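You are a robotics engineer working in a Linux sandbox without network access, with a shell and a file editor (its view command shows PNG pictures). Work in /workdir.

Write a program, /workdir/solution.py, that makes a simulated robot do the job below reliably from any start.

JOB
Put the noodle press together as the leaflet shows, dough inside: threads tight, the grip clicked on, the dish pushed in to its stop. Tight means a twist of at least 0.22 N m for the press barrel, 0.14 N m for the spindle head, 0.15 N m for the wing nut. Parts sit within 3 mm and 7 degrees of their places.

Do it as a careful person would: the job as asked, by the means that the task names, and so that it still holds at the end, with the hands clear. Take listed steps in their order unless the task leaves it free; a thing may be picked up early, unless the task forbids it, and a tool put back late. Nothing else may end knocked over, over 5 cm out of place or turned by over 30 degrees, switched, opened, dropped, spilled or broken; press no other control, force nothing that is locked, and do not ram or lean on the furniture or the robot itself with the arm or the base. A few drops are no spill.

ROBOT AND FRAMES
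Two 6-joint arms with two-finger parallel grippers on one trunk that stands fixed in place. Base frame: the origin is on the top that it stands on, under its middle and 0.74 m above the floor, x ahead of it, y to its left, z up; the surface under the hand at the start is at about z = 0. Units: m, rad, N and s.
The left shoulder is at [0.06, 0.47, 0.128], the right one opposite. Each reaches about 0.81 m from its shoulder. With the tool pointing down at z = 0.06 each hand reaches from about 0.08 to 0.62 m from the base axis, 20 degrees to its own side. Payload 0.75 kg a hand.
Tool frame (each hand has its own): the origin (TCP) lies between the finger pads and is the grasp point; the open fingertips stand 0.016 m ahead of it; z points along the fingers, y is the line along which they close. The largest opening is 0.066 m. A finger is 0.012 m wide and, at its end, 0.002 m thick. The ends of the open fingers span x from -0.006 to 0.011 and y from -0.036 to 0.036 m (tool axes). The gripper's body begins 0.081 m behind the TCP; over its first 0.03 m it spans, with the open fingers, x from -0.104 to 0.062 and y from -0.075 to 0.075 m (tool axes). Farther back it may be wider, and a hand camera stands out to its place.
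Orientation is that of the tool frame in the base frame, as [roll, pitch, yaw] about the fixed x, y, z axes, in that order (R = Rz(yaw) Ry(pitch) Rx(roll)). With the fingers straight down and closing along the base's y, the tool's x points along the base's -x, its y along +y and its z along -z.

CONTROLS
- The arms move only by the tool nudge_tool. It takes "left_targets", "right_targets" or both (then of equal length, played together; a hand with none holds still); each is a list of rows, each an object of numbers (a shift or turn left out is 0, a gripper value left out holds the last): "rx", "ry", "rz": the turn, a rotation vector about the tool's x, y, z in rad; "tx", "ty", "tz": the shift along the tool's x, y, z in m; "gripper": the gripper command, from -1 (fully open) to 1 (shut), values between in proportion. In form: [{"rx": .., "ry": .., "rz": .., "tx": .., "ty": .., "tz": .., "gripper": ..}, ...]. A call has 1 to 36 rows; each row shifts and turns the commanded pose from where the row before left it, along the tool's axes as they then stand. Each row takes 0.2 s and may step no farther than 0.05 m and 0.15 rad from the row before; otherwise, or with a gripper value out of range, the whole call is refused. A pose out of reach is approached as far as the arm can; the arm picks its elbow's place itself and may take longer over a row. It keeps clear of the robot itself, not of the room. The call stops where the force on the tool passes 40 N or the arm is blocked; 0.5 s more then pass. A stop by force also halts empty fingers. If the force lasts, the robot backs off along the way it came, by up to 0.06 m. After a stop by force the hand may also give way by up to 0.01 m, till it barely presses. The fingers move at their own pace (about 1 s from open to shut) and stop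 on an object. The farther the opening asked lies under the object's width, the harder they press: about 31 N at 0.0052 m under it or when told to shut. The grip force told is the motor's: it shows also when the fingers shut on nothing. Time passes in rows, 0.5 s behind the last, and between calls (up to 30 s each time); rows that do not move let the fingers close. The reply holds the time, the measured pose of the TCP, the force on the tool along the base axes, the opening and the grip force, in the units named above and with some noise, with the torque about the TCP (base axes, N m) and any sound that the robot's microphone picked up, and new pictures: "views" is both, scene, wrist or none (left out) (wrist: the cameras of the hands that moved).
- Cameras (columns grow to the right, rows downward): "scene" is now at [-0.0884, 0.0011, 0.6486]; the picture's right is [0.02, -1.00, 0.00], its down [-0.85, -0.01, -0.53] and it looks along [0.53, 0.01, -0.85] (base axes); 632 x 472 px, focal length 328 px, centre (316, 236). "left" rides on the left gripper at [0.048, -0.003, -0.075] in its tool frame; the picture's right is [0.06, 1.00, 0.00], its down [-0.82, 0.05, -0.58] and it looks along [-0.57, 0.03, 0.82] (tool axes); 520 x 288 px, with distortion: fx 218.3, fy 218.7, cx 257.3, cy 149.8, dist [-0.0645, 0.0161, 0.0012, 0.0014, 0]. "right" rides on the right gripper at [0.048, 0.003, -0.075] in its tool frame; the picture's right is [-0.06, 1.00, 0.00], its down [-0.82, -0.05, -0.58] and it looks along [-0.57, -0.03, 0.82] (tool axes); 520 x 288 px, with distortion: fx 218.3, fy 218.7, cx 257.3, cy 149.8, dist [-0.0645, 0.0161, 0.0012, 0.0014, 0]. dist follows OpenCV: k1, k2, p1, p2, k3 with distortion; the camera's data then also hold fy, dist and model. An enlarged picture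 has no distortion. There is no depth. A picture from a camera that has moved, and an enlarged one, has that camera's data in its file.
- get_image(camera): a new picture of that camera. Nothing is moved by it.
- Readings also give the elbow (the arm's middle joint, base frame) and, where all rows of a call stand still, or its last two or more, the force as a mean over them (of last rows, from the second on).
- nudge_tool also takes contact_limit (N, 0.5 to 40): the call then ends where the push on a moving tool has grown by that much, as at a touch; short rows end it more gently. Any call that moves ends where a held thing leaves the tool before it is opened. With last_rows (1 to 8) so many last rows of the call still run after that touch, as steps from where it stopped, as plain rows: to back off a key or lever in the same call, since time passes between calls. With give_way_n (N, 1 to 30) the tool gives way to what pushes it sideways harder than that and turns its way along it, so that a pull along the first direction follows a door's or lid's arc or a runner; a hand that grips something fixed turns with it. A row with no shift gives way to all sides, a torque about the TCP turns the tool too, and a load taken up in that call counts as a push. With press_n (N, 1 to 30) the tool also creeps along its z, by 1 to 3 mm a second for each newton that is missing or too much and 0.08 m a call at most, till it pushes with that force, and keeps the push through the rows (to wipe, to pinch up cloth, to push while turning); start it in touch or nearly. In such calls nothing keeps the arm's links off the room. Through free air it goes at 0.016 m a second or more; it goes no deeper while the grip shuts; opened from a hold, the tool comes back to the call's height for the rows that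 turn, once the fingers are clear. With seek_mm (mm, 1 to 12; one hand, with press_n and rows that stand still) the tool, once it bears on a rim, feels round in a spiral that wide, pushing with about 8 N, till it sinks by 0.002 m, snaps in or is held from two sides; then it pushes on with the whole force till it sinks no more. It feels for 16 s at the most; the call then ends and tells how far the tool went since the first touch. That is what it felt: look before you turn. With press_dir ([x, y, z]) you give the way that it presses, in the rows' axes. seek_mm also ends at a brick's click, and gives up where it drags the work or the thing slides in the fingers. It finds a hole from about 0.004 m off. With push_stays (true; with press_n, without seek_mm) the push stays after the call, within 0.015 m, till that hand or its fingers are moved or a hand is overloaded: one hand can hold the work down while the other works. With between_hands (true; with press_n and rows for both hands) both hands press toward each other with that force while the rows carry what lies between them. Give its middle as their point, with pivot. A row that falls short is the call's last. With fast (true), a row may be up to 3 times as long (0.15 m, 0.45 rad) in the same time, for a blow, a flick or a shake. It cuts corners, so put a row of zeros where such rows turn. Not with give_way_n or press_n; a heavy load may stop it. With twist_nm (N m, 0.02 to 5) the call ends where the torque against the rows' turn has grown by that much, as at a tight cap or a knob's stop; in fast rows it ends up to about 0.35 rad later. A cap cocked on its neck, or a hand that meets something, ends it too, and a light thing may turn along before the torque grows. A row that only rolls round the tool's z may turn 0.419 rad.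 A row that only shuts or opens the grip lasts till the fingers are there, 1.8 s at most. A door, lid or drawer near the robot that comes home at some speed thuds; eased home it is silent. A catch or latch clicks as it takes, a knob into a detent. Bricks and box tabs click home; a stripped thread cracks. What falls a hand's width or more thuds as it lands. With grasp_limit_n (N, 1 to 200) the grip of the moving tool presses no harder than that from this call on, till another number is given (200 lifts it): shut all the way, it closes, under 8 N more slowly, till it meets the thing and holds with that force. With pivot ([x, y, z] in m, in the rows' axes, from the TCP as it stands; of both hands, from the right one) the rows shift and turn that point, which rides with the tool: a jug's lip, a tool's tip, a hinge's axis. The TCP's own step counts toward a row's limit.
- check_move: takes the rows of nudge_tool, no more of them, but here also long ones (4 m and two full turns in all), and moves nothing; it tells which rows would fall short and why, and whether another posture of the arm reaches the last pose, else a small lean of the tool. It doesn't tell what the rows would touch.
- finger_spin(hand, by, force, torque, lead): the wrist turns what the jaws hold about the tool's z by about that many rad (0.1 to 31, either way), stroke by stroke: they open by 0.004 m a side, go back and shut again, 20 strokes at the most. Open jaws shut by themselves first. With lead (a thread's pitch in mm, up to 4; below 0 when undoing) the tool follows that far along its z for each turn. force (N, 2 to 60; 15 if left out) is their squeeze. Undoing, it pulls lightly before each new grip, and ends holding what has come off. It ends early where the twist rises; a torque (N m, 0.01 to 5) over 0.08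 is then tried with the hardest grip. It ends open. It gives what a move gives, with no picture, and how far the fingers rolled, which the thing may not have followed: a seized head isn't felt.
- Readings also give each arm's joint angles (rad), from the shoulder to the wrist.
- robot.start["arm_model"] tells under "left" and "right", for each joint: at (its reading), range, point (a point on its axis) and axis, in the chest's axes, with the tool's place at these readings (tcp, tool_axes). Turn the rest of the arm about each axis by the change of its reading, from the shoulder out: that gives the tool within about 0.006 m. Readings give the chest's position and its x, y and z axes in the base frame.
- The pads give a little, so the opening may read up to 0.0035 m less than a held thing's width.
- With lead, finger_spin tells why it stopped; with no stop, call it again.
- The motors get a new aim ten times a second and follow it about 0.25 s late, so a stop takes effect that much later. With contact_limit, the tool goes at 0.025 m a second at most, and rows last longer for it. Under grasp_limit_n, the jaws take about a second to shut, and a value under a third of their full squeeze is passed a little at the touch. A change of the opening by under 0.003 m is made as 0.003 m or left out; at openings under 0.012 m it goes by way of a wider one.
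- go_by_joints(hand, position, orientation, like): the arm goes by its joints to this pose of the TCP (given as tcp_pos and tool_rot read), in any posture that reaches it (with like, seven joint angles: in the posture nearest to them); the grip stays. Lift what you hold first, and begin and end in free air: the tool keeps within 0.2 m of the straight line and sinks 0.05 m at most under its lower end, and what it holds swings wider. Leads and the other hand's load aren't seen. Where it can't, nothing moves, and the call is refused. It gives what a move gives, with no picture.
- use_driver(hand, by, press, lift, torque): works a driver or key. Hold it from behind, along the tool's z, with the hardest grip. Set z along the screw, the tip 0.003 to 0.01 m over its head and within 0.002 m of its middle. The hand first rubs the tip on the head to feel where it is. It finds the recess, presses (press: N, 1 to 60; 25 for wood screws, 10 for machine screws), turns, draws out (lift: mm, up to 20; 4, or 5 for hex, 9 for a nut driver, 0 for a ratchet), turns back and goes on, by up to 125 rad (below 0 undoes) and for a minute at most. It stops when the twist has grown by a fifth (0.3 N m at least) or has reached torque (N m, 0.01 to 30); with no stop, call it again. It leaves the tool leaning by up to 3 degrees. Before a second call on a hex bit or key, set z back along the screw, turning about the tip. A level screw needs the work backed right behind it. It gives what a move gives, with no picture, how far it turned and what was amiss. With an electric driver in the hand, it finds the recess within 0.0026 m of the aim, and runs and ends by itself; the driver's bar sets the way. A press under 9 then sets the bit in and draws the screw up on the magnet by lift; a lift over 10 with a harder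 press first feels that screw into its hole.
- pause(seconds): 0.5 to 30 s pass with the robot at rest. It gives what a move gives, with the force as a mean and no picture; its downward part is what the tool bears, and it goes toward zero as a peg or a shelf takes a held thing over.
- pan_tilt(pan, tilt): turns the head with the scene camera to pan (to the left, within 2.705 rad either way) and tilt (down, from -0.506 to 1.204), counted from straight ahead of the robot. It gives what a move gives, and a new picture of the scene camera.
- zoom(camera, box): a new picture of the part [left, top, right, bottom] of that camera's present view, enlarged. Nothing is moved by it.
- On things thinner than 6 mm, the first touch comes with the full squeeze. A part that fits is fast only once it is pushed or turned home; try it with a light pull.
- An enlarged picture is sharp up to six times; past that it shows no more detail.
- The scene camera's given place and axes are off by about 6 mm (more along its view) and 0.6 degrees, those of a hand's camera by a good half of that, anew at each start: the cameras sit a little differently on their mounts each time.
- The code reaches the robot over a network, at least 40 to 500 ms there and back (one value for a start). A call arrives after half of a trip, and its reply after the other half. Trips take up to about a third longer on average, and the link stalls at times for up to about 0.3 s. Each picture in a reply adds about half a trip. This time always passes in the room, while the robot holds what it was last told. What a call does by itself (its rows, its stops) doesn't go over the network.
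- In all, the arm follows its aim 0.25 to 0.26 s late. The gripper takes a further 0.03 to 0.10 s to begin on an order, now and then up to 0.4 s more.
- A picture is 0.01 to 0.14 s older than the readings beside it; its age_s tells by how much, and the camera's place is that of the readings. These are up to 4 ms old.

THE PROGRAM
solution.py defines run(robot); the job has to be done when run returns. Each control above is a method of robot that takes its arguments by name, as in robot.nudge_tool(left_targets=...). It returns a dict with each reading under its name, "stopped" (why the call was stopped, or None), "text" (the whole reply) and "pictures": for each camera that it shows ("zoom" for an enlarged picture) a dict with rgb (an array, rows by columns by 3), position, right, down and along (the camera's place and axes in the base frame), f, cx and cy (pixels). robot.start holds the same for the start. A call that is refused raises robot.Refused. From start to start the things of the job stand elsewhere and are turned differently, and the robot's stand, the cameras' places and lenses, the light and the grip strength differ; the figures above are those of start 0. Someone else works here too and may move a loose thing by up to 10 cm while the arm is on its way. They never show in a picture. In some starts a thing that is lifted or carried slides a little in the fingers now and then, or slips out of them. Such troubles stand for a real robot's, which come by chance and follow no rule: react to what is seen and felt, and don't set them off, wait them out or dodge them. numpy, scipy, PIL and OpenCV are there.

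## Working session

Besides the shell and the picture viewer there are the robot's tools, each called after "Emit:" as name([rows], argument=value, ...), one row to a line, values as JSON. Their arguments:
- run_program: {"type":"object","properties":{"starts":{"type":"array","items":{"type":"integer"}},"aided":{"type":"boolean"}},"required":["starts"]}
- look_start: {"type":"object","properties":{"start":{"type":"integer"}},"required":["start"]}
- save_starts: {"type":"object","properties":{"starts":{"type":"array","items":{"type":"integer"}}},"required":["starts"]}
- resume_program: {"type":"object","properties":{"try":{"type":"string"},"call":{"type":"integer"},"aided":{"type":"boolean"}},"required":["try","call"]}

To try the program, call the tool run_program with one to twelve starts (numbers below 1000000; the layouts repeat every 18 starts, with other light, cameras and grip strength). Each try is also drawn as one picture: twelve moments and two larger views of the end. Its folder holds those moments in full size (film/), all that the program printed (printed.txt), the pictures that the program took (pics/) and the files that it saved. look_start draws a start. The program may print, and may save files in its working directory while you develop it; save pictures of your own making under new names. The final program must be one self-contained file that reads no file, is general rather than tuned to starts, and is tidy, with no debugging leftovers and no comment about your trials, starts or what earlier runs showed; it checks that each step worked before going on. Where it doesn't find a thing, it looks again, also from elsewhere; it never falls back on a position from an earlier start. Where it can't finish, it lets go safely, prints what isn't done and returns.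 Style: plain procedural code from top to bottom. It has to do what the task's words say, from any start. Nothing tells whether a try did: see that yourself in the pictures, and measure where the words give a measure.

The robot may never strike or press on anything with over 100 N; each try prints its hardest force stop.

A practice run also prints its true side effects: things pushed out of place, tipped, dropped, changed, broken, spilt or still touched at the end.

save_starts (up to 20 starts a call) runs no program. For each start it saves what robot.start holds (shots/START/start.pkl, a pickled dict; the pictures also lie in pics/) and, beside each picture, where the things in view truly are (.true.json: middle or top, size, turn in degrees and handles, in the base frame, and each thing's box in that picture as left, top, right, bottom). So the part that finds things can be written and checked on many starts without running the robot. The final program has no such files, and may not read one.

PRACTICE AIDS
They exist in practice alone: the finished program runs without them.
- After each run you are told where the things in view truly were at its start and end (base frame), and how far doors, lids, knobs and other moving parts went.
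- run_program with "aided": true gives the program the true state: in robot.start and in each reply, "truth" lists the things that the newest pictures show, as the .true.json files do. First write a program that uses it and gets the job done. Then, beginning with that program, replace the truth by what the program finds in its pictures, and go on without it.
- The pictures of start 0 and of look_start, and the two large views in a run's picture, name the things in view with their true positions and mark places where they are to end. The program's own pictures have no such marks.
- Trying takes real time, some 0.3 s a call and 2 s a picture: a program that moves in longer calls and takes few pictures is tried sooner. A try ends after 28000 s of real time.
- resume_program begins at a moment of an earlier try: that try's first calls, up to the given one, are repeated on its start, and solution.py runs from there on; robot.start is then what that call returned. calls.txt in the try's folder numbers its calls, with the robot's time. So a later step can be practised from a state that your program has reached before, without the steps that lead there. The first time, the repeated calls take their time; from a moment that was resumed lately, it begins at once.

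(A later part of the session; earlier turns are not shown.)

```bash
cd /workdir && cat src/f_find.py src/g_move.py
```

```text
# ---------------------------------------------------------------- finding things

# Colours as log(red / green) and log(blue / green), taken relative to the table top's.
COLOURS = {"table": (0.01, 0.01), "grey": (0.17, 0.04), "beige": (0.27, -0.21), "wood": (0.39, -0.28),
           "brass": (0.41, -0.62), "teal": (-0.47, 0.28), "blue": (-0.29, 0.45), "red": (0.85, -0.1)}
MATERIALS = [*COLOURS, "black", "odd"]
CELL = 2 * MM
GRID = np.dstack([*np.meshgrid(np.arange(0.02, 0.73, CELL), np.arange(-0.76, 0.76, CELL), indexing="ij")])
# For each thing: its main colour, its width in the map (mm) and the ways that it can rest.
LYING = about_x(np.pi / 2)
LOOKS = {
    "leaflet": ("grey", 150, [np.eye(4)]),
    "beige": ("beige", 240, [np.eye(4)]),
    "blue": ("blue", 240, [np.eye(4)]),
    "stand": ("teal", 140, [np.eye(4)]),
    "dish": ("grey", 76, [np.eye(4)]),
    "head": ("brass", 56, [np.eye(4), LYING, about_x(113 * DEG)]),
    "barrel": ("grey", 62, [np.eye(4), about_x(94 * DEG), about_x(np.pi)]),
    "dough": ("grey", 44, [np.eye(4), about_x(16 * DEG), LYING]),
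    "die": ("brass", 46, [np.eye(4), about_x(14 * DEG)]),
    "crank": ("teal", 44, [about_x(roll * DEG) for roll in (0, 28, -28, 90, -90)] + [about_y(-18 * DEG) @ about_x(np.pi)]),
    "grip": ("wood", 26, [np.eye(4), about_x(87 * DEG), about_x(112 * DEG), about_x(65 * DEG), about_x(np.pi)]),
    "nut": ("brass", 24, [np.eye(4)] + [LYING @ about_z(roll * DEG) for roll in (0, 19, -19)]),
}
ROUND = ("head", "barrel", "dough", "die", "grip")
FLAT = ("leaflet", "beige", "blue", "stand")


def logs_of(view):
    logs = np.log(cv2.GaussianBlur(view["rgb"].astype(np.float32), (0, 0), 0.8) + 4)
    return np.dstack([logs[..., 0] - logs[..., 1], logs[..., 2] - logs[..., 1], logs[..., 1]])


def palette_of(views):
    """The materials' colours and brightness in this light; the table is the greenest third of the pictures."""
    logs = np.vstack([logs_of(view)[::3, ::3].reshape(-1, 3) for view in views])
    green = -logs[:, :2].max(1)
    palette = np.c_[list(COLOURS.values()), np.zeros(len(COLOURS))] + np.median(logs[green > np.percentile(green, 65)], 0)
    nearest = np.linalg.norm(logs[:, None, :2] - palette[:, :2], axis=2).argmin(1)
    for board in map(MATERIALS.index, ("beige", "blue")):
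        if (nearest == board).sum() > 200:
            palette[board] = np.median(logs[nearest == board], 0)
    return palette.astype(np.float32)


def materials_in(view):
    if "materials" not in view:
        logs, palette = logs_of(view), lenses[view["camera"]]["palette"]
        distances = np.array([np.hypot(logs[..., 0] - red, logs[..., 1] - blue) for red, blue, _ in palette])
        found, off = distances.argmin(0).astype(np.uint8), distances.min(0)
        light = logs[..., 2] - palette[found, 2]
        table, grey, beige, blue = (found == MATERIALS.index(name) for name in ("table", "grey", "beige", "blue"))
        found[table & (off > 0.08) | blue & (off > 0.12) | beige & ((off > 0.07) | (np.abs(light) > 0.25))] = MATERIALS.index("odd")
        found[(table | grey) & (light < -0.85)] = MATERIALS.index("black")
        view["materials"] = found
    return view["materials"]


def silhouette(view, bodies, without=()):
    """Where the bodies lie in the picture, less their pieces of the given materials."""
    mask = np.zeros(view["size"][::-1], np.uint8)
    for body in bodies:
        for hull in body["model"]["hulls"]:
            if hull["material"] not in without:
                corners = project(view, carry(body["pose"], hull["points"])).clip(-5000, 5000)
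                cv2.fillConvexPoly(mask, cv2.convexHull(corners.round().astype(np.int32)), 1)
    return mask


def likeness(view, name):
    """1 where the picture has the thing's colour and 0.5 on other foreground, unless a known thing is there."""
    view["pose"] = camera_of(view["camera"])[0]
    worth = [1 if material == LOOKS[name][0] else 0 if material in ("table", "beige", "blue", "black") or name in FLAT
             else 0.5 for material in MATERIALS]
    known = silhouette(view, [body_of(other) for other in things if other != name], ("beige", "blue"))
    return np.float32(worth)[materials_in(view)] * (cv2.dilate(known, np.ones((7, 7))) == 0)


def from_above(views, masks, height):
    """The pictures' masks drawn into one map of the plane at this height."""
    points = np.dstack([GRID, np.full(GRID.shape[:2], height)])
    return np.max([cv2.remap(mask.astype(np.float32), project(view, points).astype(np.float32), None, cv2.INTER_LINEAR)
                   for view, mask in zip(views, masks)], 0)


def likely_spots(views, name):
    """The places on the table that look most like the thing, best first."""
    height = 0 if name in FLAT else 15 * MM
    mask = from_above(views, [likeness(view, name) for view in views], height) * link["table"]
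    if name == "leaflet":
        strips = cv2.blur(mask, (210, 12), borderType=cv2.BORDER_CONSTANT)
        row = np.argmax(strips.max(1) > 0.5)
        return [np.r_[GRID[row, np.argmax(strips[min(row + 6, len(mask) - 1)])] + [SHAPES[name]["middle"][0], 0], 0]]
    size, spots = round(LOOKS[name][1] * MM / CELL), []
    density = cv2.blur(cv2.blur(mask, (size, size)), (size // 2, size // 2))
    while len(spots) < 4 and density.max() > 0.1:
        row, column = np.unravel_index(density.argmax(), density.shape)
        spots.append(np.r_[GRID[row, column], height])
        cv2.circle(density, (int(column), int(row)), size, 0, -1)
    return spots


def floor_under(points):
    """The height of the table, a board, its bars or the stand's plate under each point."""
    heights = np.zeros(len(points))
    for name, count in (("beige", 1), ("blue", 3), ("stand", 1)):
        if name in things and not carrier_of(name):
            local = carry(inverse(pose_of(name)), points)[:, :2]
            for hull in SHAPES[name]["hulls"][:count]:
                low, high = hull["points"].min(0), hull["points"].max(0)
                heights = np.maximum(heights, ((local > low[:2]) & (local < high[:2])).all(1) * high[2])
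    return heights


def resting(name, frame):
    """The pose lowered or raised till the thing rests on what lies under it."""
    if name in FLAT:
        return shift(*frame[:2, 3]) @ about_z(yaw_of(frame))
    points = carry(frame, SHAPES[name]["points"])
    return shift(z=(floor_under(points) - points[:, 2]).max()) @ frame


def colour_match(view, body):
    """How well the thing's colour fills the body's silhouette and ends at its outline."""
    like, inside = likeness(view, body["name"]), silhouette(view, [body])
    around = cv2.dilate(inside, np.ones((25, 25))) > inside
    return like[inside > 0].sum() / max(inside.sum(), 1) - like[around].sum() / max(around.sum(), 1)


def rest_spread(name, frame):
    """How closely a resting pose is known (mm, degrees): loosely where the thing may lean on an edge."""
    if name in FLAT:
        return [6, 6, 0.3], [0.15, 0.15, 6]
    points = carry(frame, SHAPES[name]["points"])
    points = np.vstack([points.mean(0) + (points - points.mean(0)) * share for share in (0.4, 0.7, 1.1)])
    return ([4, 4, 3], [7, 7, 8]) if np.ptp(floor_under(points)) > MM else ([4, 4, 0.7], [1.5, 1.5, 8])


def best_rest(view, name, spot):
    """The resting pose near the spot that suits the picture best, and its merit."""
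    shape, others = SHAPES[name], [body for body in occluders(view) if body["name"] not in (name, "beige", "blue")]
    core = np.average([hull["middle"] for hull in shape["hulls"]], 0, [hull["radius"] ** 3 for hull in shape["hulls"]])
    wander = np.diag(spread([np.clip(shape["radius"] / MM / 5, 5, 14)] * 2 + [0.1], [0.1, 0.1, 3]) ** 2)
    found = []
    for rest in LOOKS[name][2]:
        tried, odds = [], -0.2 * (rest[2, 2] < -0.9 or name == "dough" and rest[2, 2] < 0.5)
        headings = np.arange(0, 180 if name in ("beige", "dish") else 360, 6 if name in FLAT else 10)
        if name == "leaflet":
            headings = np.arange(-21, 22, 3)
        if name in ROUND and abs(rest[2, 2]) > 0.99:
            headings = [0]
        for heading in headings:
            frame = resting(name, shift(*spot) @ about_z(heading * DEG) @ rest @ shift(*-core))
            if name != "leaflet":
                now = carry(frame, core)
                frame = resting(name, shift(*on_plane(view, project(view, spot), now[2]) - now) @ frame)
            body = {"name": name, "model": shape, "pose": frame}
            score, twist = guesses(view, [body], wander, count=560)[0]
            tried.append((score, odds, displaced([body], twist)[0]))
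        found += sorted(tried, key=lambda item: -item[0])[:4]
    results = []
    for _, odds, body in found:
        body.update(pose=resting(name, body["pose"]), slopes=0)
        prior = expectation(view, [body])[1] + np.diag(spread(*rest_spread(name, body["pose"])) ** 2)
        body = displaced([body], fit(view, [body], prior, np.zeros(6), others, (10, 8, 5, 3))[0])[0]
        results.append((agreement(view, body, others)[0] + 0.5 * colour_match(view, body) + odds, body["pose"]))
    return max(results, key=lambda result: result[0])


def find(views, name):
    """Searches the views for the thing, enlarges the likely spots and takes the best fit into the belief."""
    things.pop(name, None)
    results = []
    for spot in likely_spots(views, name):
        reach = SHAPES[name]["radius"] + 20 * MM
        view = snapshot(views[0]["camera"], spot + reach * np.vstack([np.eye(3), -np.eye(3)]))
        results.append((*best_rest(view, name, spot), view))
        if results[-1][0] > 0.92:
            break
    merit, frame, view = max(results, key=lambda result: result[0], default=(0, None, None))
    if merit < 0.8:
        return False
    believe(name, resting(name, frame) if name in FLAT else frame, None, *rest_spread(name, frame))
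    return name == "leaflet" or name in observe(view, [body_of(name)])


def survey():
    """Pictures of the two halves of the table; the first ones also tell where the table and the napkin are."""
    views = [snapshot("scene", [[0.1, 0.02 * -side, 0], [0.7, 0.02 * -side, 0], [0.3, 0.62 * side, 0]]) for side in (1, -1)]
    if "table" not in link:
        lenses["scene"]["palette"] = palette_of(views)
        top, red = [np.uint8(from_above(views, [materials_in(view) == MATERIALS.index(material) for view in views],
                                        15 * MM) > 0.5) for material in ("table", "red")]
        top = cv2.fillConvexPoly(0 * top, cv2.convexHull(cv2.findNonZero(cv2.erode(top, np.ones((9, 9))))), 1)
        _, patches, sizes, _ = cv2.connectedComponentsWithStats(cv2.dilate(red, np.ones((13, 13))))
        cloth = (patches > 0) & (sizes[patches, cv2.CC_STAT_AREA] > 2000)
        link["table"] = top * ~cloth * (np.linalg.norm(GRID, axis=2) > 0.08)
        folds = GRID[::4, ::4][cv2.erode(np.uint8(cloth), np.ones((17, 17)))[::4, ::4] > 0]
        link["cloth"] = np.c_[folds, np.full(len(folds), 0.025)]
    return views


# ---------------------------------------------------------------- moving the arms

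OPEN = 65.9 * MM
PLAY = np.array([4.5, 28, 8.2, 3.5, 2, 4.5]) / 1000
SAFE_RANGE = np.array([[-2.9, 2.9], [-1.6, 1.15], [0.56, 2.85], [-2.9, 2.9], [0.25, 2.12], [-2.98, 2.98]])
HAND_SOLIDS = [box(-22, 22, -77, 77, -100, -75), box(20, 64, -13, 13, -95, -68), box(-42, 15, -21, 21, -135, -100),
               box(-42, 28, -35, 35, -225, -135),
               np.array([(x, y, z) for x, z in ((-110, -96), (-120, -119), (-77, -139), (-42, -135), (-42, -105))
                         for y in (-23, 23)])]


def slack_of(joints):
    """How far the joints are from their safe limits, and the wrist from the waist's axis, in rad."""
    if joints is None:
        return -1.0
    outward = UPPER_ARM * np.sin(joints[1] + CRANKED) + FOREARM * np.sin(joints[1] + joints[2])
    return min((joints - SAFE_RANGE[:, 0]).min(), (SAFE_RANGE[:, 1] - joints).min(), 6 * (outward - 0.1))


def joints_for(hand, tool):
    """The joint readings at which the tool truly has this pose, or None."""
    own = errors[SLOTS[hand]]
    joints = backward(hand, shift(*-own[6:9]) @ tool @ inverse(nudged(own[9:15])))
    return None if joints is None else joints - own[:6]


def play_of(hand):
    """How far each joint may trail its aim; the shoulder's friction grows with the reach."""
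    wrist = links_of(hand, arms[hand]["joints"])[4][:3, 3]
    return PLAY * [1, np.linalg.norm((wrist - shoulder(hand))[:2]), 1, 1, 1, 1]


def row_of(change):
    return dict(zip(("tx", "ty", "tz", "rx", "ry", "rz"), map(float, np.r_[change[:3, 3], turn_of(change)])))


def leg(hand, start, end, pace=1.0):
    """Postures on the way from start to end, near enough to each other for one row each."""
    tools = [forward(hand, joints) for joints in np.linspace(start, end, 7)]
    far, angle = 6 * np.max([gap(a, b) for a, b in zip(tools, tools[1:])], 0)
    count = int(max(far / 0.038, angle / 0.125, np.abs(end - start).max() / 0.15) / pace) + 1
    return list(np.linspace(start, end, count + 1)[1:])


def drive(hand, postures, pace=1.0, touching=False):
    """Runs the joints through the postures, with the aim leading each joint by its play."""
    arm, play = arms[hand], play_of(hand)
    start = now = arm["joints"]
    lead, aims = (arm["aim"] - now).clip(-play, play), [arm["aim"]]
    for posture in postures:
        lead = np.where(np.abs(posture - now) > 0.0008, 0.9 * play * np.sign(posture - now), lead)
        if np.abs(now + lead - aims[-1]).max() > 0.002:
            aims += leg(hand, aims[-1], now + lead)
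        aims += leg(hand, aims[-1], posture + lead, pace)
        now = posture
    aims[-1:] = [aims[-1] + (aims[-2] - aims[-1]) * share for share in (0.45, 0.15, 0)]
    tools = [forward(hand, aim) for aim in aims]
    rows = [row_of(inverse(a) @ b) for a, b in zip(tools, tools[1:])]
    for first in range(0, len(rows), 36):
        reply = call("nudge_tool", **{hand + "_targets": rows[first:first + 36]})
        if reply["stopped"] or "out of reach" in reply["text"]:
            arm["aim"] = arm["joints"]
            if "left the tool" in str(reply["stopped"]):
                arm["held"] = np.inf
            raise Setback(reply["stopped"] or f"the {hand} arm fell short")
    arm["aim"] = aims[-1]
    if not touching:
        lag, moved = aims[-1] - arm["joints"], (arm["joints"] - start) * np.sign(lead) > 0.002
        lag = np.where(moved, (lag + play * np.sign(lead)) / 2, lag)
        arm["aim"] = arm["joints"] + lag.clip(-1.2 * play, 1.2 * play)


def line_between(start, goal):
    """Poses along the straight way to the goal."""
    far, angle = gap(start, goal)
    count = int(max(far / 0.01, angle / 0.08)) + 1
    return [pose(start[:3, :3] @ turn(turn_of(inverse(start) @ goal) * k / count),
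                 start[:3, 3] + (goal - start)[:3, 3] * k / count) for k in range(1, count + 1)]


def glide(hand, goal, pace=1.0, touching=False):
    """Moves the tool along a straight line."""
    postures = [joints_for(hand, tool) for tool in line_between(pose_of(hand), goal)]
    if min(map(slack_of, postures)) < -0.2:
        raise Setback(f"the {hand} arm does not reach")
    if carry(goal, np.vstack(HAND_SOLIDS) * MM)[:, 2].min() < 0:
        raise Setback(f"the {hand} hand would meet the table")
    drive(hand, postures, pace, touching)


def settle(hand, goal, within=0.8 * MM, tries=4):
    """Moves the tool to the goal and corrects what the soft joints leave over."""
    for _ in range(tries):
        off = np.linalg.norm((pose_of(hand) - goal)[:3, 3] * [1, 1, 0.6])
        if off < within and gap(pose_of(hand), goal)[1] < 20 * within:
            break
        glide(hand, goal)


def press(hand, force, seconds, way=-UP):
    """Creeps along the way, or back, till the tool presses with this force."""
    way = [float(value) for value in way @ pose_of(hand)[:3, :3]]
    reply = call("nudge_tool", **{hand + "_targets": [{}] * (5 * seconds)}, press_n=force, press_dir=way)
    arms[hand]["aim"] = arms[hand]["joints"]
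    return reply


def set_jaws(hand, width, force=200):
    order = float(np.clip(1 - 2 * width / OPEN, -1, 1))
    return call("nudge_tool", **{hand + "_targets": [{"gripper": order}]}, grasp_limit_n=force)


# ---------------------------------------------------------------- keeping clear

def surface(shape, spacing):
    """Points spread over the faces of a model."""
    points = []
    for hull in shape["hulls"]:
        for corners in hull["points"][ConvexHull(hull["points"]).simplices]:
            shares = np.linspace(0, 1, int(np.linalg.norm(corners - np.roll(corners, 1, 0), axis=1).max() / spacing * 2) + 2)
            points += [corners[0] + (corners[1] - corners[0]) * u + np.outer(shares[shares <= 1.001 - u], corners[2] - corners[0])
                       for u in shares]
    points = np.vstack(points)
    return points[np.unique(np.round(points / spacing), axis=0, return_index=True)[1]]


SURFACES = {name: surface(shape, np.clip(shape["radius"] / 14, 3 * MM, 12 * MM)) for name, shape in SHAPES.items()}
TRUNK = surface(model([("black", lathe((48, 0), (48, 60))), ("black", lathe((30, 60), (30, 500)))]), 15 * MM)


def obstacles(without=()):
    """Points on everything that stands on the table."""
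    clouds = [carry(pose_of(name), SURFACES[name]) for name in things if name not in without and not carrier_of(name)]
    return np.vstack([TRUNK, link.get("cloth", TRUNK[:0]), *clouds])


def bulk_of(solids):
    """Corners and face planes of convex solids given in mm."""
    planes = [np.unique(ConvexHull(points * MM).equations.round(5), axis=0) for points in solids]
    corners, most = np.vstack(solids) * MM, max(map(len, planes))
    return {"corners": corners, "low": corners.min(0) - 0.03, "high": corners.max(0) + 0.03,
            "planes": np.float32([np.resize(rows, (most, 4)) for rows in planes]).transpose(1, 0, 2).copy()}


def hand_solids(width):
    sections = [(-3, 8, 0, 2, 16), (-12, 15, 0, 15, -15), (-26, 27, 0, 29, -48), (-26, 27, 0, 29, -76)]
    return HAND_SOLIDS + [np.vstack([finger_section(*a, side), finger_section(*b, side)]) + [0, side * width / MM / 2, 0]
                          for a, b in zip(sections, sections[1:]) for side in (1, -1)]


@functools.cache
def hand_bulk(width):
    return bulk_of(hand_solids(width))


def present_bulk(hand):
    """The hand as it is, with a box round what it holds."""
    solids = hand_solids(arms[hand]["width"])
    for name in things:
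        if carrier_of(name) == hand:
            limits = np.c_[SHAPES[name]["points"].min(0), SHAPES[name]["points"].max(0)]
            solids.append(carry(inverse(pose_of(hand)) @ pose_of(name), box(*limits.ravel())) / MM)
    return bulk_of(solids)


def room(tool, bulk, cloud):
    """The distance from the bulk at this pose to the nearest of the points, up to 30 mm."""
    local = np.float32(inverse(tool)[:3, :3] @ cloud.T + inverse(tool)[:3, 3:])
    local = local[:, ((local > bulk["low"][:, None]) & (local < bulk["high"][:, None])).all(0)]
    sides = bulk["planes"] @ np.vstack([local, np.ones_like(local[:1])])
    return float(sides.max(0).min(initial=0.03))


def arm_room(hand, joints, bulk, cloud):
    """The distance from the hand and forearm to the table and the points."""
    own = errors[SLOTS[hand]]
    links = [shift(*own[6:9]) @ frame for frame in links_of(hand, joints + own[:6])]
    local = carry(inverse(links[3]), cloud[cloud[:, 2] > 0.05])
    local[:, 2] = np.maximum(np.abs(local[:, 2] - SIDE[hand] * FOREARM / 2) - FOREARM / 2, 0)
    return min(room(links[6], bulk, cloud), carry(links[6], bulk["corners"])[:, 2].min(),
               np.linalg.norm(local, axis=1).min() - 0.04)


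def travel(hand, goal):
    """Takes the tool through free air to the goal, by a way round where the straight one is blocked."""
    for other in SIDE:
        if other != hand:
            park(other)
    move_freely(hand, goal)


def free_way(start, end, clear):
    """Postures from start to end with clear legs between them, grown at random from both ends; or None."""
    if clear(start, end):
        return [start, end]
    trees = [[start]], [[end]]
    for attempt in range(500):
        own, other = trees[attempt % 2], trees[1 - attempt % 2]
        way = own[RANDOM.integers(min(len(own), 1 + attempt // 30))]
        step = way[-1] + RANDOM.uniform(0.1, 0.5) * RANDOM.standard_normal(6) * [0.4, 0.7, 0.7, 0.5, 0.7, 0.7]
        if clear(way[-1], step):
            own.append(way + [step])
            for partner in sorted(other, key=lambda branch: np.linalg.norm(branch[-1] - step))[:2]:
                if clear(step, partner[-1]):
                    return (own[-1] + partner[::-1])[::-1 if attempt % 2 else 1]
    return None


def move_freely(hand, goal):
    start, end = arms[hand]["joints"], joints_for(hand, goal)
    if slack_of(end) < -0.1:
        raise Setback(f"the {hand} arm does not reach")
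    bulk, cloud = present_bulk(hand), obstacles()
    ends = [(joints, arm_room(hand, joints, bulk, cloud) - 2 * MM) for joints in (start, end)]
    least = min(slack_of(start), slack_of(end), 0) - 0.01
    if ends[1][1] < -4 * MM:
        raise Setback(f"there is no room for the {hand} hand")

    def blocked(joints):
        needed = min(margin, *(free + 0.04 * np.linalg.norm(joints - near) for near, free in ends))
        return slack_of(joints) < least or arm_room(hand, joints, bulk, cloud) < needed

    def clear(a, b):
        shares = RANDOM.permutation(np.linspace(0, 1, int(np.abs(b - a).max() / 0.03) + 2))
        return not any(blocked(a + (b - a) * share) for share in (1, *shares))

    for margin in (25 * MM, 14 * MM, 7 * MM):
        way = free_way(start, end, clear)
        if way:
            drive(hand, way[1:])
            return
    raise Setback(f"no free way for the {hand} arm")


def park(hand):
    goal = pose(DOWN, [0.25, 0.5 * SIDE[hand], 0.28])
    if gap(pose_of(hand), goal)[0] > 0.03:
        move_freely(hand, goal)
```

```bash
cd /workdir && cat src/h_hold.py src/j_run.py
```

```text
# ---------------------------------------------------------------- choosing a grasp

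PINCH = np.array([1.0, 0, 9]) * MM
# Where each thing is pinched (mm), its width there (mm) and the squeeze (N).
# The crank can be held by its pin as well, the nut by its hub, and the stand by the barrel's collar.
HOLDS = {"stand": ((0, 0, 53.5), 49, 200), "die": ((0, 0, 9.5), 48.2, 200), "barrel": ((0, 0, 48), 50.2, 200),
         "dough": ((0, 0, 32), 36.5, 2), "head": ((0, 0, 15), 57.8, 200), "crank": ((2, 0, 9.5), 22.6, 200),
         "nut": ((0, 0, 14.5), 39.8, 200), "grip": ((0, 0, 19), 21.5, 200), "dish": ((30, 34.3, 13), 2.8, 200),
         "pin": ((57.2, 0, 25), 7.6, 200), "hub": ((0, 0, 12), 16.8, 200), "collar": ((0, 0, 58), 57.8, 200)}
TILTS = np.array([0, 15, 30, 40, 45, 50, 55, 70, 90, 110, 130, 135]) * DEG
TILTS = np.r_[TILTS, -TILTS[1:]]
BODY = bulk_of(HAND_SOLIDS)


def grasp_at(point, azimuth, tilt=0.0, roll=0.0):
    """The tool's pose in a thing's frame that pinches it at the point (mm); tilt 0 is from straight above."""
    return shift(*np.array(point) * MM) @ about_z(azimuth) @ about_x(roll) @ about_y(tilt) @ DOWN @ shift(*-PINCH)


def grasps_of(hold, frame, tilts=TILTS):
    """Ways to hold a thing that has this pose, with the fingers about side by side and pointing more or less down."""
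    upright, (point, width, force) = frame[2, 2] > 0.8, HOLDS[hold]
    if hold == "dish":
        ways = [(np.multiply(point, (end, side, 1)), azimuth, -12 * DEG * side * np.cos(azimuth))
                for end in (1, -1) for side in (1, -1) for azimuth in (0, np.pi)]
    elif hold == "crank":
        ways = [(point, azimuth, 0) for azimuth in (0, np.pi) if upright]
    elif hold == "nut":
        ways = [(point, azimuth, 0) for azimuth in (np.pi / 2, -np.pi / 2)]
    else:
        across = np.arctan2(frame[2, 1], frame[2, 0])
        turns = range(0, 360, 15) if abs(frame[2, 2]) > 0.8 else (0, 180, 14, 194, -14, 166, 26, 206, -26, 154)
        ways = [(point, across + turned * DEG, 0) for turned in turns]
    low = hold == "nut" and not upright and abs(frame[2, 0]) > 0.1
    grasps = [{"pose": grasp_at(point, azimuth, tilt, roll), "hold": hold, "azimuth": azimuth, "tilt": tilt,
               "low": low, "width": width * MM, "open": min(OPEN, (width + (9 if low else 20)) * MM), "force": force}
              for point, azimuth, roll in ways for tilt in tilts if not low or 60 * DEG < abs(tilt) < 120 * DEG]
    return [grasp for grasp in grasps if (frame @ grasp["pose"])[2, 2] < -0.6]


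def finger_points(grasp):
    """Corners along the fingers' lower ends, open and shut."""
    return np.vstack([finger_section(-3 - 0.29 * up, 8 + 0.23 * up, 0, 2 + 0.42 * up, 16 - up, side) * MM
                      + [0, side * width / 2, 0] for up in (0, 6, 14) for side in (1, -1)
                      for width in (grasp["open"], grasp["width"])])


def depth_of(tool, grasp):
    """How far the fingertips would lie below the table or a board."""
    points = carry(tool, finger_points(grasp))
    return (floor_under(points) - points[:, 2]).max()


def above_floor(frame, grasp):
    """The tool's pose for the grasp, raised so that the fingertips stay clear of what the thing lies on."""
    tool = frame @ grasp["pose"]
    return shift(z=max(0, depth_of(tool, grasp) + 1.2 * MM)) @ tool


def way_to(tool):
    """The tool's poses on its approach, which is short high up, where the arms' reach is scarce."""
    return [tool @ shift(z=-back) for back in ((0.07, 0.03, 0) if tool[2, 3] < 0.12 else (0.028, 0.014, 0))]


def ease_of(hand, tools):
    """How far from its joints' limits the arm stays at the first and last of the poses."""
    return min(slack_of(joints_for(hand, tool)) for tool in (tools[0], tools[-1]))


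def room_for(hand, name, tools, opening):
    """The clearance of the fingers and of the rest of the arm at these poses."""
    parts, everything, bulk = obstacles((name, "beige", "blue")), obstacles((name,)), hand_bulk(opening)
    return (min(room(tool, bulk, parts) for tool in tools),
            min(arm_room(hand, joints_for(hand, tool), BODY, everything) for tool in tools))


def picks(name, frame, grasps, hands, count=30):
    """Those of the grasps that one of the arms can reach with room to spare, best first."""
    options = []
    for grasp in grasps:
        for hand in hands:
            if ease_of(hand, way_to(frame @ grasp["pose"])) > 0:
                tool = above_floor(frame, grasp)
                ease, lifted = ease_of(hand, way_to(tool)), gap(tool, frame @ grasp["pose"])[0] / MM
                if ease > 0 and lifted < (14 if grasp["low"] else 6):
                    cost = (3 * max(0, 0.4 - ease) + 0.15 * lifted + 1 + tool[2, 2] + 2 * abs(tool[2, 1])
                            + RANDOM.uniform(0, 0.05))
                    options.append({**grasp, "hand": hand, "tool": tool, "cost": cost + grasp.get("cost", 0)})
    found = []
    for option in sorted(options, key=lambda option: option["cost"]):
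        fingers, body = room_for(option["hand"], name, way_to(option["tool"]), option["open"])
        if fingers > (1.5 * MM if option["tool"][2, 3] < 0.06 else -MM) and body > 5 * MM:
            option["cost"] += max(0, 1 - fingers / (12 * MM)) + max(0, 1 - body / (20 * MM))
            found.append(option)
            if len(found) == count:
                break
    return sorted(found, key=lambda option: option["cost"])


# ---------------------------------------------------------------- taking and setting down

def reattach(name, on, shifts, turns):
    believe(name, pose_of(name), on, shifts, turns)


def spot(name, camera, shifts, turns):
    """Looks for a thing where it should be, then more widely; returns its agreement, or 0 if it is not seen."""
    for scale in (1, 3):
        doubt(name, np.multiply(shifts, scale), np.multiply(turns, scale))
        seen = look(camera, points_of(name, 0.02))
        if name in seen:
            return seen[name]
    return 0


def approach(name, grasp):
    """Brings the open hand close to a thing, looking at it twice on the way."""
    hand, least = grasp["hand"], 0.45 if name in ("stand", "barrel", "head") else 0.58
    set_jaws(hand, grasp["open"])
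    travel(hand, way_to(above_floor(pose_of(name), grasp))[0])
    for stage in (0, 1):
        settle(hand, way_to(above_floor(pose_of(name), grasp))[stage], 4 * MM, 2)
        before = pose_of(name)
        if spot(name, hand, [1.5, 1.5, 0.2], [1, 1, 2]) < least or gap(before, pose_of(name))[0] > 0.012:
            link["missed"] = name
            raise Setback(f"the {name} is not where it was")


def pinch(name, grasp, width, force):
    """Shuts the fingers on the thing, which they move to their middle."""
    hand = grasp["hand"]
    for _ in range(3):
        set_jaws(hand, width, force)
        if arms[hand]["width"] < grasp["width"] + 1.5 * MM:
            break
    if not -4.5 * MM < arms[hand]["width"] - grasp["width"] < 3 * MM:
        withdraw(hand, 4 * MM * UP)
        raise Setback(f"the {name} is not between the fingers")
    arms[hand].update(held=min(arms[hand]["width"], grasp["width"]), picked=pose_of(hand))
    offset = (inverse(pose_of(hand)) @ pose_of(name) @ grasp["pose"])[1, 3]
    believe(name, shift(*-offset * pose_of(hand)[:3, 1]) @ pose_of(name), hand, 1.0, 2.0)


def scoop(name, grasp):
    """Catches a nut that lies on a wing tip lightly by its tips, rolls it level and slides the fingers deeper."""
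    hand = grasp["hand"]
    glide(hand, shift(z=-4 * MM) @ above_floor(pose_of(name), grasp), touching=True)
    pinch(name, grasp, grasp["width"] - 8 * MM, 4)
    frame = pose_of(name)
    level = frame @ about_z(wrap(np.arctan2(frame[2, 1], frame[2, 0]) - np.pi / 2, np.pi))
    glide(hand, tool_for(name, shift(z=MM) @ level), 0.5, touching=True)
    if holds(hand):
        deeper = shift(*-14 * MM * UP - 6 * MM * frame[:3, 2]) @ pose_of(hand)
        glide(hand, shift(z=max(0, depth_of(deeper, grasp) - 5 * MM)) @ deeper, 0.5, touching=True)
    pinch(name, grasp, grasp["width"] - 8 * MM, grasp["force"])
    doubt(name, [3, 0.3, 3], [3, 15, 3])


def take(name, grasp):
    approach(name, grasp)
    settle(grasp["hand"], shift(z=3 * MM * grasp["low"]) @ above_floor(pose_of(name), grasp), 1.2 * MM, 5)
    if grasp["low"]:
        scoop(name, grasp)
    else:
        pinch(name, grasp, 0, grasp["force"])


def tool_for(name, frame):
    """The pose of the carrying tool that puts the thing at this pose."""
    return frame @ inverse(things[name]["local"])


def holds(hand):
    return arms[hand]["width"] > arms[hand]["held"] - 5 * MM


def check_hold(name):
    """Makes sure that the thing is still held, and looks where it sits in the fingers."""
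    hand = carrier_of(name)
    if not holds(hand):
        raise Setback(f"the {name} has left the fingers")
    if not spot(name, hand, [1.5, 0.3, 1.5], [1, 3, 1]):
        raise Setback(f"the {name} has slid in the fingers")


def withdraw(hand, way, pace=1.0):
    """Shifts the tool by as much of this way as is free and within the arm's reach."""
    start, cloud, goal = pose_of(hand), obstacles(), None
    least = min(room(start, BODY, cloud) - MM, 6 * MM)
    for step in [shift(*way * share) @ start for share in np.linspace(0.1, 1, 10)]:
        if slack_of(joints_for(hand, step)) < -0.1 or room(step, BODY, cloud) < least:
            break
        goal = step
    if goal is not None:
        glide(hand, goal, pace)


def lift(name):
    withdraw(carrier_of(name), 0.035 * UP, 0.6)
    check_hold(name)


def let_go(name, on, shifts, turns, back=0.06):
    """Eases the push, opens the fingers and draws the hand back."""
    hand = carrier_of(name)
    drive(hand, [arms[hand]["joints"]], touching=True)
    reattach(name, on, shifts, turns)
    set_jaws(hand, min(OPEN, arms[hand]["width"] + 18 * MM))
    withdraw(hand, -back * pose_of(hand)[:3, 2])


def set_down(name, frame):
    hand = carrier_of(name)
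    travel(hand, tool_for(name, shift(z=0.03) @ frame))
    check_hold(name)
    settle(hand, tool_for(name, shift(z=6 * MM) @ frame), 2 * MM, 3)
    for depth in (1, 3):
        glide(hand, tool_for(name, shift(z=-depth * MM) @ frame), touching=True)
    let_go(name, None, [2, 2, 0], [1, 1, 4])
    upright = frame[2, 2] > 0.9
    frame = aligning(frame[:3, 2], UP) @ frame if upright else frame
    believe(name, resting(name, pose(frame, pose_of(name)[:3, 3])), None, 0.7, 1)
    if not spot(name, hand, [2, 2, 0.2], [1, 1, 4] if upright else [7, 7, 4]):
        link["missed"] = name
        raise Setback(f"the {name} did not stay where it was set down")


# ---------------------------------------------------------------- fetching a part

# The tilt in degrees at which a part lies on its side.
SIDEWAYS = {"barrel": 94, "dough": 90, "head": 90, "pin": 90, "nut": 90, "grip": 87}
LEAN = (-56 * DEG, 46 * DEG)


def free_spots(name):
    """Level places on the table or a board with free room round them, as (x, y, z, room)."""
    spots = GRID[::10, ::10][cv2.erode(link["table"], np.ones((41, 41)))[::10, ::10] > 0]
    cloud = np.vstack([obstacles((name, "beige", "blue"))[::5, :2], link["reserved"]])
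    rim = circle(1, 0)[::2] * (np.linalg.norm((SHAPES[name]["points"] - SHAPES[name]["middle"])[:, :2], axis=1).max()
                               + 10 * MM)
    found = []
    for x, y in spots[(spots[:, 0] > 0.1) & (np.abs(spots[:, 1]) < 0.5)]:
        heights = floor_under(np.vstack([rim, 0.5 * rim]) + [x, y, 0])
        free = np.linalg.norm(cloud - [x, y], axis=1).min() - np.linalg.norm(rim[0])
        if np.ptp(heights) < MM and free > 0.012:
            found.append((x, y, heights[0], free))
    return np.array(found).reshape(-1, 4)


def place_for(name, grasp, pitch, spots, good):
    """A pose at one of the spots, for which good holds, where the hand can set the thing down; or None."""
    hand, rest = grasp["hand"], about_y(pitch) @ about_z(-grasp["azimuth"])
    rest = shift(*-carry(rest, SHAPES[name]["middle"]) * [1, 1, 0]) @ rest
    rest = shift(z=-carry(rest, SHAPES[name]["points"])[:, 2].min()) @ rest
    rests, tries = [about_z(heading) @ rest for heading in np.arange(12) * 30 * DEG], 0
    for x, y, z, _ in spots[np.linalg.norm(spots[:, :2] - shoulder(hand)[:2], axis=1) < 0.7]:
        frames = [shift(x, y, z) @ rest for rest in rests]
        ways = [way_to(frame @ grasp["pose"]) for frame in frames]
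        eases = np.array([min(ease_of(hand, way), 0.5) + RANDOM.uniform(0, 0.02) for way in ways])
        for index in np.argsort(-eases)[:(eases > 0.12).sum()][:4]:
            fingers, body = room_for(hand, name, ways[index], grasp["open"])
            if fingers > 12 * MM and body > 7 * MM and good(frames[index]):
                return frames[index]
            tries += 1
        if tries > 60:
            break
    return None


def next_move(name, options, hands, ready):
    """One of the grasps, and a place that brings the part nearer to being ready for these hands."""
    frame, spots = pose_of(name), free_spots(name)
    far = np.min([np.linalg.norm(spots[:, :2] - shoulder(hand)[:2], axis=1) for hand in hands], 0)
    costs = (0.5 * np.linalg.norm(spots[:, :2] - frame[:2, 3], axis=1) - 5 * np.minimum(spots[:, 3], 0.07)
             + 2 * np.maximum(np.abs(far - 0.39) - 0.07, 0) + RANDOM.uniform(0, 0.03, len(spots)))
    spots, far = spots[np.argsort(costs)], far[np.argsort(costs)]
    lying = SIDEWAYS.get(options[0]["hold"], 0) * DEG if options else 0

    def can_stand(place):
        tilts = TILTS[(TILTS > LEAN[0]) & (TILTS < LEAN[1])]
        return picks(name, place, grasps_of(options[0]["hold"], place, tilts), SIDE, 1)

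    def anywhere(place):
        return True

    def cost_of(move):
        grasp, pitch = move
        return grasp["cost"] + abs(grasp["tilt"] + pitch) / 2 + abs(pitch) / 4 + 0.5 * (grasp["hand"] not in hands)

    for pitches, within, good in (({0, lying, -lying}, 0.57, ready), ({0}, 1, anywhere), ({lying, -lying}, 1, can_stand)):
        moves = [(grasp, pitch) for grasp in options for pitch in pitches if LEAN[0] < grasp["tilt"] + pitch < LEAN[1]
                 and (name != "crank" or pitch == 0 or good is can_stand)]
        kinds = {(grasp["hand"], grasp["tilt"], pitch): (grasp, pitch) for grasp, pitch in moves[::-1]}
        for grasp, pitch in sorted(kinds.values(), key=cost_of):
            place = place_for(name, grasp, pitch, spots[far < within], good)
            if place is not None:
                return grasp, place
    raise Setback(f"no arm can move the {name} on")


def move_on(name, hands, ready):
    """Moves a part to a better place, and plans that anew if the part turns in the fingers."""
    frame = pose_of(name)
    options = picks(name, frame, grasps_of(name, frame), SIDE, 200)
    if name == "crank" and not options:
        options = picks(name, frame, grasps_of("pin", frame), SIDE, 200)
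    grasp, place = next_move(name, options, hands, ready)
    take(name, grasp)
    lift(name)
    held = inverse(things[name]["local"])
    if gap(held, grasp["pose"])[1] > 6 * DEG:
        x, _, z = (about_z(-grasp["azimuth"]) @ held)[:3, 2]
        _, place = next_move(name, [{**grasp, "pose": held, "tilt": np.arctan2(-x, -z)}], hands, ready)
    set_down(name, place)


def fetch(name, hands, ready):
    """Takes a part with a grasp that ready offers, first turning it over or passing it on if there is none."""
    for _ in range(5):
        options = ready(pose_of(name))
        if options:
            take(name, options[0])
            lift(name)
            return
        move_on(name, hands, ready)
    raise Setback(f"the {name} does not get within reach")


# ---------------------------------------------------------------- looking round and recovering

def locate(views, name):
    """Searches the views for a thing; if it is not found, what was believed of it stands."""
    riders = {other: things.pop(other) for other in SEATS if name == "stand" and things.get(other, {}).get("on")}
    before = pose_of(name) if name in things else None
    found = find(views, name)
    if not found and before is not None:
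        believe(name, before, None, [2, 2, 0.5], 2)
    things.update(riders)
    return found


def search(name):
    """Looks for a thing with the hands' cameras, from several places."""
    for x, y, heading in ((0.2, 0.12, -10), (0.3, 0.3, -60), (0.3, 0.3, 40), (0.28, 0.2, -140), (0.3, 0.4, 150)):
        for hand, side in SIDE.items():
            travel(hand, shift(x, side * y, 0.23) @ about_z(side * heading * DEG) @ DOWN)
            look(hand)
            views = [snapshot(hand)]
            if "palette" not in lenses[hand]:
                lenses[hand]["palette"] = palette_of(views)
            if locate(views, name):
                return True
    return False


def review_mounted(views, name):
    """Looks again at a part that was missed on the press, and on the table if it does not show there."""
    frame, base = on_axis(name), SEATS[name][0]
    believe(name, frame, base, 1, 2)
    if name == "nut":
        find_wings("scene")
    if not spot(name, "scene", 0.5, 1) and not locate(views, name):
        believe(name, frame, base, 1, 2)


def review():
    """Takes the arms out of the way and makes sure where all loose things are."""
    for hand in SIDE:
        park(hand)
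    views, seen, missed = survey(), {}, link.pop("missed", None)
    for view in views:
        seen |= observe(view, [body_of(name) for name in things if name != "leaflet"])
    for name in SHAPES:
        loose = name in things and name != "leaflet" and things[name]["on"] is None
        if name not in things or loose and (name == missed or not (name in seen or spot(name, "scene", 1.5, 2))):
            if not locate(views, name) and name == missed and name != "stand":
                del things[name]
    if missed in things and things[missed]["on"]:
        review_mounted(views, missed)
    for name in ("stand", *SEATS):
        if name not in things and not locate(views, name) and not search(name):
            raise Setback(f"the {name} is not to be seen")


def calibrate():
    """Looks at the table from several postures, which tells the filter each arm's errors."""
    for hand, side in SIDE.items():
        for x, y, z, heading, tilt in ((0.22, 0.2, 0.2, -20, 0), (0.25, 0.3, 0.2, -70, 15), (0.3, 0.15, 0.18, 30, -15),
                                       (0.22, 0.1, 0.16, 0, 0)):
            travel(hand, shift(x, side * y, z) @ about_z(side * heading * DEG) @ about_y(tilt * DEG) @ DOWN)
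            look(hand)


def put_away(name):
    """Lowers a held part near where it was taken till it touches, however it now sits in the fingers."""
    hand = carrier_of(name)
    picked, spots = arms[hand]["picked"], free_spots(name)
    height = -carry(pose(picked) @ things[name]["local"], SHAPES[name]["points"])[:, 2].min()
    costs = np.linalg.norm(spots[:, :2] - picked[:2, 3], axis=1) - 3 * np.minimum(spots[:, 3], 0.05)
    withdraw(hand, 0.04 * UP, 0.6)
    for x, y, z, _ in spots[np.argsort(costs)][:60]:
        for heading in np.array([0, 60, -60, 120, -120, 180]) * DEG:
            tool = shift(x, y, z + max(height, 0.02)) @ about_z(heading) @ pose(picked)
            tools = [shift(z=0.055) @ tool, tool]
            if ease_of(hand, tools) > 0.1 and min(room_for(hand, name, tools, OPEN)) > 7 * MM:
                travel(hand, tools[0])
                press(hand, 2, 6)
                return
    raise Setback(f"there is no free place for the {name}")


def free_hands():
    """Lets go of whatever is held, and draws the open hands back."""
    for hand in SIDE:
        for name in [name for name in things if things[name]["on"] == hand]:
            if name == "stand" or name == "dish" and dish_in_lane():
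                let_go(name, None, 3, 3)
                believe(name, resting(name, pose_of(name)), None, [3, 3, 0.3], [0.1, 0.1, 3])
            elif name in THREADS and seated(name, 9):
                let_go(name, SEATS[name][0], 1, 2, 0.02)
            else:
                if holds(hand) or arms[hand]["width"] > 3 * MM:
                    put_away(name)
                    set_jaws(hand, OPEN)
                del things[name]
        if pose_of(hand)[2, 3] < 0.24:
            set_jaws(hand, min(OPEN, arms[hand]["width"] + 18 * MM))
            withdraw(hand, -0.05 * pose_of(hand)[:3, 2])


# ---------------------------------------------------------------- the job

def check_press():
    """A last look at every part; a dish that has been shifted is pushed home again."""
    if not dish_is_home():
        put_dish()
    for name in SEATS:
        if not seated(name):
            raise Setback(f"the {name} does not sit in its place")


STEPS = {"looking round": calibrate, "the die": put_die, "the barrel": lambda: screw_on("barrel"),
         "the dough": put_dough, "the head": lambda: screw_on("head"), "the crank": put_crank,
         "the wing nut": lambda: screw_on("nut"), "the grip": put_grip, "the dish": put_dish,
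         "the last look": check_press}


def carry_out(title, step):
    """Does a step, starting it anew after a setback; tells whether it got done."""
    for attempt in range(8):
        try:
            if attempt:
                free_hands()
            review()
            if step is not calibrate:
                place_stand()
            step()
            return True
        except Setback as reason:
            print(f"{title}: {reason}")
    return False


def run(robot):
    begin(robot)
    lenses["scene"]["pose"] = make_view(call("pan_tilt", pan=0.0, tilt=1.05)["pictures"]["scene"])["pose"]
    left = list(STEPS)
    while left and carry_out(left[0], STEPS[left[0]]):
        left.pop(0)
    try:
        free_hands()
        for hand in SIDE:
            park(hand)
    except Setback as reason:
        print(f"clearing the hands: {reason}")
    print("Not done: " + ", ".join(left) if left else "The noodle press is put together.")
```

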